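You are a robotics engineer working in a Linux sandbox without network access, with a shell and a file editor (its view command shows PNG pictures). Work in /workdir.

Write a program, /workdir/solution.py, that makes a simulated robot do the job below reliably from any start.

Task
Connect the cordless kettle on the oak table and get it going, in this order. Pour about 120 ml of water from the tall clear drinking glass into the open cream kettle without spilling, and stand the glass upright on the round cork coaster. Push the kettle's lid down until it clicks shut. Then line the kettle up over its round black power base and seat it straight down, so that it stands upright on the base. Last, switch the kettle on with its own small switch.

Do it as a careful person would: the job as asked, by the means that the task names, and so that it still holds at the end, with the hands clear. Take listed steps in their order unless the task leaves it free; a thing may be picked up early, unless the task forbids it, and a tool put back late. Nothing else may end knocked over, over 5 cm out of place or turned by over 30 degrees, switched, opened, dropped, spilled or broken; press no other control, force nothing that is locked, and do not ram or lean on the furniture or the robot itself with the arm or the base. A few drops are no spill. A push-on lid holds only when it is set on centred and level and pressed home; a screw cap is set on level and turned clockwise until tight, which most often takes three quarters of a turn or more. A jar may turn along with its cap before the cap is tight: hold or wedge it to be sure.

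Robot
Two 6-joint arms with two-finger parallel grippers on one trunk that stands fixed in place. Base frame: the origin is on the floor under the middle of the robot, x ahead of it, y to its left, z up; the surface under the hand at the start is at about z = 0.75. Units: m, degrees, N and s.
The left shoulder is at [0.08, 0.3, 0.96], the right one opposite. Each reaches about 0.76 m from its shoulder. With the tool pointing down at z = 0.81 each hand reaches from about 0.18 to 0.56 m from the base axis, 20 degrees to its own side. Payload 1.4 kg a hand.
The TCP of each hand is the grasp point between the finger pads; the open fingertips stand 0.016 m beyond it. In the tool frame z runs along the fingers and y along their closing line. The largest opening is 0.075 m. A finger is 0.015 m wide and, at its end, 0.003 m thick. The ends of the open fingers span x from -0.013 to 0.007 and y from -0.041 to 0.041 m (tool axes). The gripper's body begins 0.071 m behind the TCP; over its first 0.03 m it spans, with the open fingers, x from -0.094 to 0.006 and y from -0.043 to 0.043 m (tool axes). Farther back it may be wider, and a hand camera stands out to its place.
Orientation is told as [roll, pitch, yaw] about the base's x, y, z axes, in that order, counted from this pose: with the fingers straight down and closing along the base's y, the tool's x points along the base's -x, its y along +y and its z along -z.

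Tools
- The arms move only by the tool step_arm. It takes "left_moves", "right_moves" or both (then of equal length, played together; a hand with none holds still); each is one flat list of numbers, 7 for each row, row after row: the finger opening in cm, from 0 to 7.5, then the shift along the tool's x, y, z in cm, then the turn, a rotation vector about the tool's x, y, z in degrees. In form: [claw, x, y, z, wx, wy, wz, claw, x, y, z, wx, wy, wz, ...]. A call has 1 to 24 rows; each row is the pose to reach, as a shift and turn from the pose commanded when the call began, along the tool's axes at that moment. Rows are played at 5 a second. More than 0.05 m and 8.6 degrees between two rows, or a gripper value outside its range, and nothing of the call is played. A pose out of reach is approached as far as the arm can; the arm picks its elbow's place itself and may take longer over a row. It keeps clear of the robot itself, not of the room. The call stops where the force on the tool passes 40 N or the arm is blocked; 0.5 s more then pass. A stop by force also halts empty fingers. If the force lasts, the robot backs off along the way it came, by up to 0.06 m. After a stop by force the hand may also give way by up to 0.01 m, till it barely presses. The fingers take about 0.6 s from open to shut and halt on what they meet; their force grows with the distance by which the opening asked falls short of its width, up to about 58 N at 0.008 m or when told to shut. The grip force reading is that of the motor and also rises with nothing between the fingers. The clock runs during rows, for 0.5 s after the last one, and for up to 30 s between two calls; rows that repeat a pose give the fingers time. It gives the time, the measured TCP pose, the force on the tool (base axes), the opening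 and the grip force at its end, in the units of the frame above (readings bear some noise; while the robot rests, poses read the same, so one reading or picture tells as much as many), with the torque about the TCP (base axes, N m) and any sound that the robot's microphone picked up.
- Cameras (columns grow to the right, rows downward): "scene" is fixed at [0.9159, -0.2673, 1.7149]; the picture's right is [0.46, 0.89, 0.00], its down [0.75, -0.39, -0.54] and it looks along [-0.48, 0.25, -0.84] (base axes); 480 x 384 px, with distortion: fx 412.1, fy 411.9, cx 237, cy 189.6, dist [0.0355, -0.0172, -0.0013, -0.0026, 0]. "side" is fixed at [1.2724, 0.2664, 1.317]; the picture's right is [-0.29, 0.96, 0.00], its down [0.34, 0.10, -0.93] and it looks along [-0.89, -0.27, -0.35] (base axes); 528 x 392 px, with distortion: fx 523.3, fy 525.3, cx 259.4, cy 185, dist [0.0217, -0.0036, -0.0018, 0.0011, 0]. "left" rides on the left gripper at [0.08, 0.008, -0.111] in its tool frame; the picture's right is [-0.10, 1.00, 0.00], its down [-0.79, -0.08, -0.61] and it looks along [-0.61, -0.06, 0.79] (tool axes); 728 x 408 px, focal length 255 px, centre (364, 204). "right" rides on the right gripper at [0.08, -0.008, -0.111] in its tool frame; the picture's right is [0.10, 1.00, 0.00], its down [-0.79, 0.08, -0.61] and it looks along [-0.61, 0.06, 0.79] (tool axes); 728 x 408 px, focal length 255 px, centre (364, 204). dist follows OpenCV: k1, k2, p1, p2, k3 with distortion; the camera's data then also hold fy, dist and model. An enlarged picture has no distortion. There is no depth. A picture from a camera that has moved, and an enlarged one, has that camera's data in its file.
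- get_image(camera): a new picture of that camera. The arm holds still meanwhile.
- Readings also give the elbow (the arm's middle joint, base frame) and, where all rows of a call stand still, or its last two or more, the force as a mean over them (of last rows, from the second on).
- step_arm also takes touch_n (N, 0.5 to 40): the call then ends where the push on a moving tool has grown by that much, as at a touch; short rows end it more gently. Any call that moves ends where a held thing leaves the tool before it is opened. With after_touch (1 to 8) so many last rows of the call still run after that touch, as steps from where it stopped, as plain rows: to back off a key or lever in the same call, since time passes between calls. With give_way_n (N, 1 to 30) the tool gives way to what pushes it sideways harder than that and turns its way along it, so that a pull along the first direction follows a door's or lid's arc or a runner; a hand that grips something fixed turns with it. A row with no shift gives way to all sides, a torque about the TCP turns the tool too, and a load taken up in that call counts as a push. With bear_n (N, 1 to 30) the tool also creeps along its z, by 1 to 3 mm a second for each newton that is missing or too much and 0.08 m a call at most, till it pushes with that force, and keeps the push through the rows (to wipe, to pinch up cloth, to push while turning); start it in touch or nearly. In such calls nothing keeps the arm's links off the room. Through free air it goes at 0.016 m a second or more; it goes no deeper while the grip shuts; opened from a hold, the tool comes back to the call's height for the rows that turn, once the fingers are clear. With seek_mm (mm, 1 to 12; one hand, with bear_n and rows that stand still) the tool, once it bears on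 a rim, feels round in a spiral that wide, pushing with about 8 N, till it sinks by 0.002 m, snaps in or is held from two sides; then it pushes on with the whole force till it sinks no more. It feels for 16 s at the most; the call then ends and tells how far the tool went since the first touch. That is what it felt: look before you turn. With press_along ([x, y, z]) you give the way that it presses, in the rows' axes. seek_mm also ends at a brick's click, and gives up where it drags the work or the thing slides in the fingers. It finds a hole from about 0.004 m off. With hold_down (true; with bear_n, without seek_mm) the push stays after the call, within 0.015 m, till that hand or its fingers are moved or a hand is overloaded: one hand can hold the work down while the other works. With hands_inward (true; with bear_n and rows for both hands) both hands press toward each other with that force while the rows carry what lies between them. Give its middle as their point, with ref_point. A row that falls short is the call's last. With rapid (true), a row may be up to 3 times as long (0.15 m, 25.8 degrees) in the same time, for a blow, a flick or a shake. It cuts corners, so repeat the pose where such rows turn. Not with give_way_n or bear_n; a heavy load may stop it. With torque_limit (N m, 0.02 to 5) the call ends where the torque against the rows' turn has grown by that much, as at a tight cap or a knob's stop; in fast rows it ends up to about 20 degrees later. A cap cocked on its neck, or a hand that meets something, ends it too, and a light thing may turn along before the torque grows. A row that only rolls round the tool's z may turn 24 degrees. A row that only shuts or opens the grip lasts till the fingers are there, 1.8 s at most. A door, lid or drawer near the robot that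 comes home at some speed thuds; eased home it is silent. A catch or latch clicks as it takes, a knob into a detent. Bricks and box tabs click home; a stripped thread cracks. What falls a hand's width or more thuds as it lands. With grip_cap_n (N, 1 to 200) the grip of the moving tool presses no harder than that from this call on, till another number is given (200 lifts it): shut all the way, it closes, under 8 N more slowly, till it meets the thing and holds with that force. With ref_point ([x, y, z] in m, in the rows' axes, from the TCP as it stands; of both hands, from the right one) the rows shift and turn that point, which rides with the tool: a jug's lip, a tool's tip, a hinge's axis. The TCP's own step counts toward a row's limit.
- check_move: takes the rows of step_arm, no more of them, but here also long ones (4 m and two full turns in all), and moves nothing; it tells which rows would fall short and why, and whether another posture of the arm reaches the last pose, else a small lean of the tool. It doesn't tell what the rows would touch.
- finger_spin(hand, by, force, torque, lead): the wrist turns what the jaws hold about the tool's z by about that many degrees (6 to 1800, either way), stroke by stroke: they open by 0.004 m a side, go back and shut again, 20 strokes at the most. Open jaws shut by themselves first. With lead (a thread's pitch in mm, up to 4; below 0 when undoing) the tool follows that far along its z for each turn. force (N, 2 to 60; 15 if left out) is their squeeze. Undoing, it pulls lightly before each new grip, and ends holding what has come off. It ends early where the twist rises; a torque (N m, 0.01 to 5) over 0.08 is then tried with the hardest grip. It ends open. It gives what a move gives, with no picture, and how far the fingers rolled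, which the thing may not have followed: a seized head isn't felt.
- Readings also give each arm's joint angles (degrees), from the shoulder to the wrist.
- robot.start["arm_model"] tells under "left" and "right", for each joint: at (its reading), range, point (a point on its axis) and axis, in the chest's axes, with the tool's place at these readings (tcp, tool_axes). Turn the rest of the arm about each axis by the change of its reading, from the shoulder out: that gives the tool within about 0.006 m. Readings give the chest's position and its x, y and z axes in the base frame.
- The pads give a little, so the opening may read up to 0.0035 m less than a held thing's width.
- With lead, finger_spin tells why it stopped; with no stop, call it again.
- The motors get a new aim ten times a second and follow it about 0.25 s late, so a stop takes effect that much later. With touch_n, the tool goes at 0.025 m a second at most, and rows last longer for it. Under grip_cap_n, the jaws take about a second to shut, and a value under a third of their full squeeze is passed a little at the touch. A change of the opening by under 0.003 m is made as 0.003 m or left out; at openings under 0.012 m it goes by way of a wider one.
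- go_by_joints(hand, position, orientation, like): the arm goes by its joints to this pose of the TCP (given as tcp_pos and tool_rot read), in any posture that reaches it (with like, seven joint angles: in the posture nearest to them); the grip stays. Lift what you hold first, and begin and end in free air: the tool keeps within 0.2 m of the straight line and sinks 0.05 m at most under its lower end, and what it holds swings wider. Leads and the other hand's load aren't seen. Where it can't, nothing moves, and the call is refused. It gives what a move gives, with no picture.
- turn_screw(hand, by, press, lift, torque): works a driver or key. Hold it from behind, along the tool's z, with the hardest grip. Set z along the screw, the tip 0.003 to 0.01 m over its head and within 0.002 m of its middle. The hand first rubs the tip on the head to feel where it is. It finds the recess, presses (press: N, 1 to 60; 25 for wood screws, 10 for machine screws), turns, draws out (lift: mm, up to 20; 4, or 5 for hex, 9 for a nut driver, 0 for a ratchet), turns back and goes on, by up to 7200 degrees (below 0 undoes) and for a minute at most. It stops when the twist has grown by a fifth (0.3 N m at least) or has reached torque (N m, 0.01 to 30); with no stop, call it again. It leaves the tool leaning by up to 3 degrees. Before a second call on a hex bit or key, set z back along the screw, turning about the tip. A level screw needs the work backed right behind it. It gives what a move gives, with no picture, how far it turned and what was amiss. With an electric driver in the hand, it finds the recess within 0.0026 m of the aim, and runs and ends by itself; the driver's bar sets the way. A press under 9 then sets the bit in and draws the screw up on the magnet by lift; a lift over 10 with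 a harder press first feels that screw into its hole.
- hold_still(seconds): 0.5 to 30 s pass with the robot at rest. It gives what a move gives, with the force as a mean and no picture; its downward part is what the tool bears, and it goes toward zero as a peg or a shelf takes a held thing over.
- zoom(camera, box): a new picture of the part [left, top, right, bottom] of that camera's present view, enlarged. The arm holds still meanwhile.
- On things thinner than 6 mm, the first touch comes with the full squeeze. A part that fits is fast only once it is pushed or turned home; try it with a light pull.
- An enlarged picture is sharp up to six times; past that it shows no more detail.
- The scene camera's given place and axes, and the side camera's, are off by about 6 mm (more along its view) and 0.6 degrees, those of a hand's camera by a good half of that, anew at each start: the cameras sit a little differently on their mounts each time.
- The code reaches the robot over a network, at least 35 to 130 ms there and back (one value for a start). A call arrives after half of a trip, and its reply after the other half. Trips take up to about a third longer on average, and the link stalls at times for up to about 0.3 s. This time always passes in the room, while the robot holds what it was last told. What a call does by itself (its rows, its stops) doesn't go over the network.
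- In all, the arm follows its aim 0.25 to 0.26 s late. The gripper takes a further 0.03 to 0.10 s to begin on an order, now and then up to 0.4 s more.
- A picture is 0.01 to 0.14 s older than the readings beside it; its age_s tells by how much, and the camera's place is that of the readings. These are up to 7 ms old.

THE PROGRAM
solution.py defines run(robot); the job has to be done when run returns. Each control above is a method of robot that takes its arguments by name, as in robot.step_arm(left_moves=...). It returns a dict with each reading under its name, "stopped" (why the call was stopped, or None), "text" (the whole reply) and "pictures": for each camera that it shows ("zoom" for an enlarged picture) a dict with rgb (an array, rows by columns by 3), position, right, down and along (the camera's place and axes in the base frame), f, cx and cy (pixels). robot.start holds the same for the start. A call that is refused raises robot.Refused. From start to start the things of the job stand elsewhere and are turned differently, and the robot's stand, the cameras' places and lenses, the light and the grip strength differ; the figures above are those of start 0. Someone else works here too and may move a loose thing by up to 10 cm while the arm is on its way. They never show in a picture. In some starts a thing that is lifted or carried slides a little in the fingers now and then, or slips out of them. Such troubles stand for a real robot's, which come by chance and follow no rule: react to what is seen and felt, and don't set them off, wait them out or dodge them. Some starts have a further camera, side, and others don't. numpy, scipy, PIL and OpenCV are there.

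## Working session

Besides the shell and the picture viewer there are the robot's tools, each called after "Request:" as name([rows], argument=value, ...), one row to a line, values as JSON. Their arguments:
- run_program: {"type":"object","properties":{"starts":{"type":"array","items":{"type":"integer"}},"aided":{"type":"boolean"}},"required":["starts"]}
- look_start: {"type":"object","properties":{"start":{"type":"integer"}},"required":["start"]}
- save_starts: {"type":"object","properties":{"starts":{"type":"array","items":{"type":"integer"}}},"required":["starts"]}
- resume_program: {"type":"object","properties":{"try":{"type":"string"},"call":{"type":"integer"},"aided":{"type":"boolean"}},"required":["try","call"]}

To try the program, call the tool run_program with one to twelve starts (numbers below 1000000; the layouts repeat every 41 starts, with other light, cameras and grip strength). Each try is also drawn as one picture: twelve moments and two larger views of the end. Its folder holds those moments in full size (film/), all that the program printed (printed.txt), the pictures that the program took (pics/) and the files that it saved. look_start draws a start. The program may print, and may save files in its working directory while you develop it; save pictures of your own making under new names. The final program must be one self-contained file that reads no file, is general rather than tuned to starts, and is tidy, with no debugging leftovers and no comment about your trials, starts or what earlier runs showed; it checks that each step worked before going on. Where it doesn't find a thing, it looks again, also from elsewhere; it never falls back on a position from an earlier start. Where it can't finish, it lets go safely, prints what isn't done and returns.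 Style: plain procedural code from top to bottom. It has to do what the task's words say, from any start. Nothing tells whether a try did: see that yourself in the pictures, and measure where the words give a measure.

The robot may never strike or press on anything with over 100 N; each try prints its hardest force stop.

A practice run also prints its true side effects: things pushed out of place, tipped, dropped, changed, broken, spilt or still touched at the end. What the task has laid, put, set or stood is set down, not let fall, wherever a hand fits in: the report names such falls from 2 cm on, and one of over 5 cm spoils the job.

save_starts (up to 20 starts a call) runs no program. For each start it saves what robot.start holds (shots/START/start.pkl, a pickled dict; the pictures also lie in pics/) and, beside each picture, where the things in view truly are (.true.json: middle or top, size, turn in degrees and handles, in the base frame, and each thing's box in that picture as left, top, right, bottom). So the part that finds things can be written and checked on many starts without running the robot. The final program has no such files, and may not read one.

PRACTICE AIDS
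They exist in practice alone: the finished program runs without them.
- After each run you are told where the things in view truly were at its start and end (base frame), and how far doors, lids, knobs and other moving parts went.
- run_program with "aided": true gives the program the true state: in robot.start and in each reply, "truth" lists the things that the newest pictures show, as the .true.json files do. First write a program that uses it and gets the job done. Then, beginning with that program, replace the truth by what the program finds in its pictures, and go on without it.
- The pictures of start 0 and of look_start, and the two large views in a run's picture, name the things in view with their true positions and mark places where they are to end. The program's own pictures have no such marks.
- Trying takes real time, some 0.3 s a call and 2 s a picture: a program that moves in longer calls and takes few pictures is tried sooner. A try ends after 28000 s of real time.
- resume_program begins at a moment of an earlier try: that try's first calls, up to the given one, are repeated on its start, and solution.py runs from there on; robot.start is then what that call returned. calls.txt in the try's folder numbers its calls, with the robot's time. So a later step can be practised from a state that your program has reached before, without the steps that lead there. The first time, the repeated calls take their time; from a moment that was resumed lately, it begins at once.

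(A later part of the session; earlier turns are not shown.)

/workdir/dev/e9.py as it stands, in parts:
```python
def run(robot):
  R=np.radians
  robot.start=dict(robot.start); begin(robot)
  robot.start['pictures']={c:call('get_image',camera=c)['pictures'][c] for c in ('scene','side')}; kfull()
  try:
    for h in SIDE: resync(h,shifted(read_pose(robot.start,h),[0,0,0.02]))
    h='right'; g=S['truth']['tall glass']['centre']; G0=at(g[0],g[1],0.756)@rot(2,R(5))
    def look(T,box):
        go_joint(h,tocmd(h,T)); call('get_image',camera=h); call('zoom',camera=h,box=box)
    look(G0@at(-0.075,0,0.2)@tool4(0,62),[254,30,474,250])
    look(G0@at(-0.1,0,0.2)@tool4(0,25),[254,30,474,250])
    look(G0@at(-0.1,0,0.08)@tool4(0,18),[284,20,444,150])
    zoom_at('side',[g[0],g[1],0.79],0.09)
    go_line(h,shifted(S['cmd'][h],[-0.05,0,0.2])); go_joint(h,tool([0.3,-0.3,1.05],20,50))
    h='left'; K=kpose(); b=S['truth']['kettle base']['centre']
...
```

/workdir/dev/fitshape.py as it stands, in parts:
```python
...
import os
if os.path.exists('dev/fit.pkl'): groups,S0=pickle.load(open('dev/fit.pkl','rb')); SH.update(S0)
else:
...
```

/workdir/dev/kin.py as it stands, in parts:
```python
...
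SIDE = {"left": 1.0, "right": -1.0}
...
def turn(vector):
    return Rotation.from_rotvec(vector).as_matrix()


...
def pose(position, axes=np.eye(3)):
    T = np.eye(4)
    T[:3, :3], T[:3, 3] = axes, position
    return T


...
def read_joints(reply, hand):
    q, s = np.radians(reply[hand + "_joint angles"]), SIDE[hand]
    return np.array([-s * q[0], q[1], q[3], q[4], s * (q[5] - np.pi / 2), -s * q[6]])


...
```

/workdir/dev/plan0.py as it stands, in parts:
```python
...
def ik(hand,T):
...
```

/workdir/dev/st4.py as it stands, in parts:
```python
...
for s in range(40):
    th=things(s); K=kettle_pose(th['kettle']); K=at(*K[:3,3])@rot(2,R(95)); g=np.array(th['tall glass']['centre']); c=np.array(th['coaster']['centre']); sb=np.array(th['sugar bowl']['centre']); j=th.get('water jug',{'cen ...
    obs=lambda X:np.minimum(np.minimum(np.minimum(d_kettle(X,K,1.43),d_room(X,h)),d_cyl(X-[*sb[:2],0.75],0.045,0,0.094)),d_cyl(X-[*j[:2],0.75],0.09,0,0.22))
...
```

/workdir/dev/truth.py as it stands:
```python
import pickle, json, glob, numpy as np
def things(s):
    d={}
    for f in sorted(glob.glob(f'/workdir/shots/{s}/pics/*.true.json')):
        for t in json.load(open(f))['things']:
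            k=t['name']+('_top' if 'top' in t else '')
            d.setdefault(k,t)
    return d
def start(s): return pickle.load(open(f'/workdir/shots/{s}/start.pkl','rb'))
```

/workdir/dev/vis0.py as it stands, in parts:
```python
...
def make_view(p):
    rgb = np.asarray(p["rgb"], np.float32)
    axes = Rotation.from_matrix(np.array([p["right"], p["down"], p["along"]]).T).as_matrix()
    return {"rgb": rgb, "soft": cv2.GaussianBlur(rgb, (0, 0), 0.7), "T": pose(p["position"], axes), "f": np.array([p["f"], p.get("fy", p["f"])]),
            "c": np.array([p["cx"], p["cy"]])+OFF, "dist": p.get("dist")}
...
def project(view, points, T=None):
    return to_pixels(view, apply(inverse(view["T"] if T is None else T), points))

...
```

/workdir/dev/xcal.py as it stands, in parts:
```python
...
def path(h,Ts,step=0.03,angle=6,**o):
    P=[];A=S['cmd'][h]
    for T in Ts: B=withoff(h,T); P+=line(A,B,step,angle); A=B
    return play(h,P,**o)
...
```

View /workdir/v/a.jpg

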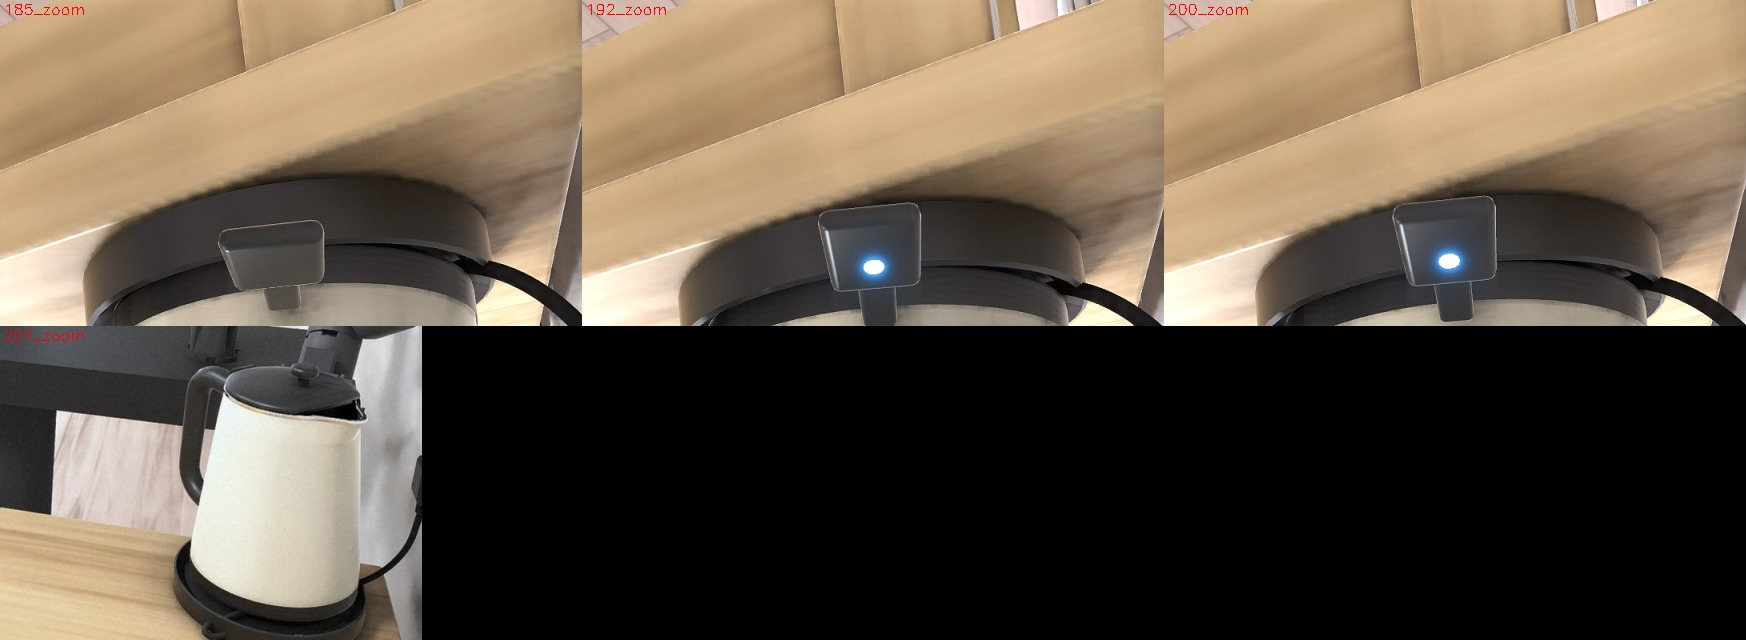

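```bash
cd /workdir; cat > dev/t9.py <<'E'
import sys; sys.path.insert(0,'/workdir/dev')
from plan0 import *; import pickle
import matplotlib; matplotlib.use('Agg'); import matplotlib.pyplot as plt
np.set_printoptions(precision=2,suppress=True,linewidth=200)
D={h:[] for h in SIDE}
for f in ('004_start0','005_start0','010_start0','011_start0','012_start0','014_start0'):
    log=pickle.load(open(f'runs/{f}/log.pkl','rb')); prev=None
    for l in log:
        if l['name']=='step_arm' and prev is not None and not l['r']['stopped']:
            for h in SIDE:
                m=l['kw'].get(h+'_moves')
                if not m or 0.002<l['reply'][h+'_grip_width']<0.061 and l['reply'][h+'_gripper_force']>5: continue
                m=np.array(m).reshape(-1,7); C0=prev['cmd'][h]; Ts=[C0]+[C0@pose(r[1:4]/100,turn(np.radians(r[4:]))) for r in m]
                Q=np.array([ik(h,T) for T in Ts]); mv=Q[-1]-Q[max(0,len(Q)-4)]
                D[h].append((np.degrees(mv),np.degrees(read_joints(l['reply'],h)-Q[-1]),np.degrees(Q[-1])))
        prev=l
for h in SIDE:
    M,E,Q=[np.array(x) for x in zip(*D[h])]; print(h,len(M))
    for j in range(6):
        o=[]
        for s in (-1,1):
            k=(M[:,j]*s>1.5)&(abs(E[:,j])<2); o.append('%+.2f ±%.2f (%d)'%(np.median(E[k,j]),1.48*np.median(abs(E[k,j]-np.median(E[k,j]))),k.sum()))
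        print('  ',j,*o)
E
python3 dev/t9.py 2>&1 | tail -16
```

```text
Traceback (most recent call last):
  File "/workdir/dev/t9.py", line 3, in <module>
    import matplotlib; matplotlib.use('Agg'); import matplotlib.pyplot as plt
    ^^^^^^^^^^^^^^^^^
ModuleNotFoundError: No module named 'matplotlib'
```

```bash
cd /workdir; sed -i '/matplotlib/d' dev/t9.py; python3 dev/t9.py 2>&1 | tail -16; python3 - <<'E'
import sys; sys.path.insert(0,'dev')
from truth import *
np.set_printoptions(precision=2,suppress=True)
for s in range(0,40,3):
    st=start(s); p=st['pictures']['scene']; print(s,np.array(p['position']),np.array(p['along']),round(p['f']),p['rgb'].shape,'side' in st['pictures'], np.array(st['left_tcp_pos']),np.array(st['right_tcp_pos']))
print([k for k in st],[k for k in p])
E
```

```text
left 108
   0 +0.32 ±0.17 (22) -0.19 ±0.24 (18)
   1 +0.45 ±0.43 (30) -0.53 ±0.33 (36)
   2 +0.64 ±0.23 (25) -0.25 ±0.43 (33)
   3 +0.26 ±0.40 (39) -0.61 ±0.43 (25)
   4 +0.54 ±0.17 (18) -0.37 ±0.25 (17)
   5 +0.30 ±0.24 (22) -0.39 ±0.20 (18)
right 39
   0 +0.30 ±0.11 (11) -0.17 ±0.09 (8)
   1 +0.51 ±0.23 (20) -0.66 ±0.33 (11)
   2 +0.45 ±0.38 (16) -0.50 ±0.27 (12)
   3 +0.59 ±0.43 (14) -0.37 ±0.45 (14)
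   4 +0.24 ±0.22 (8) -0.44 ±0.16 (11)
   5 +0.38 ±0.20 (12) -0.31 ±0.27 (8)
0 [ 0.92 -0.27  1.71] [-0.48  0.25 -0.84] 412 (384, 480, 3) True [0.4  0.3  0.89] [ 0.4  -0.3   0.88]
3 [ 0.96 -0.23  1.7 ] [-0.53  0.26 -0.81] 405 (384, 480, 3) True [0.4  0.3  0.89] [ 0.4  -0.3   0.88]
6 [1.19 0.35 1.99] [-0.54 -0.33 -0.77] 518 (384, 480, 3) True [0.4  0.3  0.89] [ 0.4  -0.3   0.88]
9 [ 1.13 -0.94  2.23] [-0.38  0.51 -0.78] 518 (384, 480, 3) True [0.39 0.3  0.89] [ 0.4  -0.3   0.89]
12 [ 0.46 -0.78  1.7 ] [-0.07  0.65 -0.76] 450 (384, 480, 3) True [0.4  0.3  0.89] [ 0.29 -0.57  0.89]
15 [1.02 0.11 1.69] [-0.65 -0.2  -0.74] 484 (384, 480, 3) True [0.4  0.3  0.89] [ 0.26 -0.48  0.88]
18 [ 1.13 -0.67  1.86] [-0.45  0.49 -0.75] 518 (384, 480, 3) True [0.4  0.3  0.89] [ 0.39 -0.3   0.88]
21 [ 0.74 -0.56  1.67] [-0.35  0.48 -0.81] 365 (384, 480, 3) True [0.4  0.3  0.89] [ 0.31 -0.3   0.88]
24 [ 1.37 -0.43  1.61] [-0.75  0.35 -0.55] 518 (384, 480, 3) True [0.4  0.3  0.89] [ 0.4  -0.3   0.89]
27 [0.82 0.3  1.74] [-0.39 -0.36 -0.84] 459 (384, 480, 3) True [0.4  0.3  0.88] [ 0.4  -0.3   0.88]
30 [ 0.77 -0.52  1.67] [-0.38  0.47 -0.79] 375 (384, 480, 3) True [0.4  0.3  0.89] [ 0.4  -0.3   0.88]
33 [ 0.76 -0.64  1.45] [-0.41  0.69 -0.6 ] 368 (384, 480, 3) True [0.4  0.3  0.88] [ 0.4  -0.3   0.88]
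36 [0.95 0.38 1.73] [-0.48 -0.37 -0.79] 443 (384, 480, 3) True [0.4  0.3  0.88] [ 0.4  -0.3   0.88]
39 [0.96 0.42 1.52] [-0.64 -0.43 -0.64] 448 (384, 480, 3) True [0.4  0.3  0.89] [ 0.4  -0.3   0.88]
['stopped', 'text', 'time', 'left_tcp_pos', 'left_tool_rot', 'left_force', 'left_wrist_torque', 'left_grip_width', 'left_gripper_force', 'left_joint angles', 'left_elbow', 'right_tcp_pos', 'right_tool_rot', 'right_force', 'right_wrist_torque', 'right_grip_width', 'right_gripper_force', 'right_joint angles', 'right_elbow', 'chest position', 'chest axes', 'pictures', 'arm_model'] ['position', 'right', 'down', 'along', 'f', 'cx', 'cy', 'fy', 'dist', 'model', 'age_s', 'rgb']
```

```bash
cd /workdir; python3 - <<'E'
import pickle,sys; sys.path.insert(0,'dev')
g,S=pickle.load(open('dev/fit.pkl','rb')); print({k:round(float(v)*1000,1) for k,v in S.items()})
from vis0 import *; from truth import *
ims=[]
for s in range(0,40,2):
    th=things(s); v=make_view(start(s)['pictures']['scene']); c=project(v,np.array([th['tall glass']['centre'],th['coaster']['centre'],th['sugar bowl']['centre']])).mean(0).astype(int)
    im=cv2.getRectSubPix(v['rgb'].astype(np.uint8),(170,140),(float(c[0]),float(c[1])))[:,:,::-1]; im=cv2.resize(im,None,fx=2,fy=2,interpolation=cv2.INTER_CUBIC); cv2.putText(im,str(s),(3,16),0,.6,(0,0,255),2); ims.append(im)
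cv2.imwrite('v/a.jpg',np.vstack([np.hstack(ims[i:i+5]) for i in range(0,20,5)]))
E
```

```text
{'r0': 77.8, 'r1': 78.0, 'r2': 77.1, 'r3': 72.4, 'r4': 66.3, 'r5': 60.5, 'band_z': 16.9, 'band_r': 78.5, 'foot_r': 77.5, 'foot_z': 2.4, 'mouth_r': 55.0, 'mouth_z': 196.1, 'rim_r': 60.5, 'rim_z': 192.0, 'h0z': 178.2, 'h1x': 120.4, 'h1z': 181.7, 'h2x': 128.4, 'h2z': 48.3, 'h3z': 37.2, 'hr': 11.2, 'hry': 11.1, 'hc': 32.0, 'lid_r': 58.5, 'lid_cut': -41.9, 'lid_z0': 199.2, 'lid_z1': 201.5, 'lid_x': 0.0, 'plug_r': 52.3, 'plug_z': 192.4, 'knob_r': 9.8, 'knob_z': 221.6, 'knob_x': -12.9, 'knob_h': 4.3, 'sw0': 99.0, 'sw1': 125.7, 'sww': 12.0, 'swz': 22.8, 'swh': 2.2, 'base_r': 89.5, 'base_z': 23.0, 'base_r0': 90.2, 'base_z0': 2.6}
```

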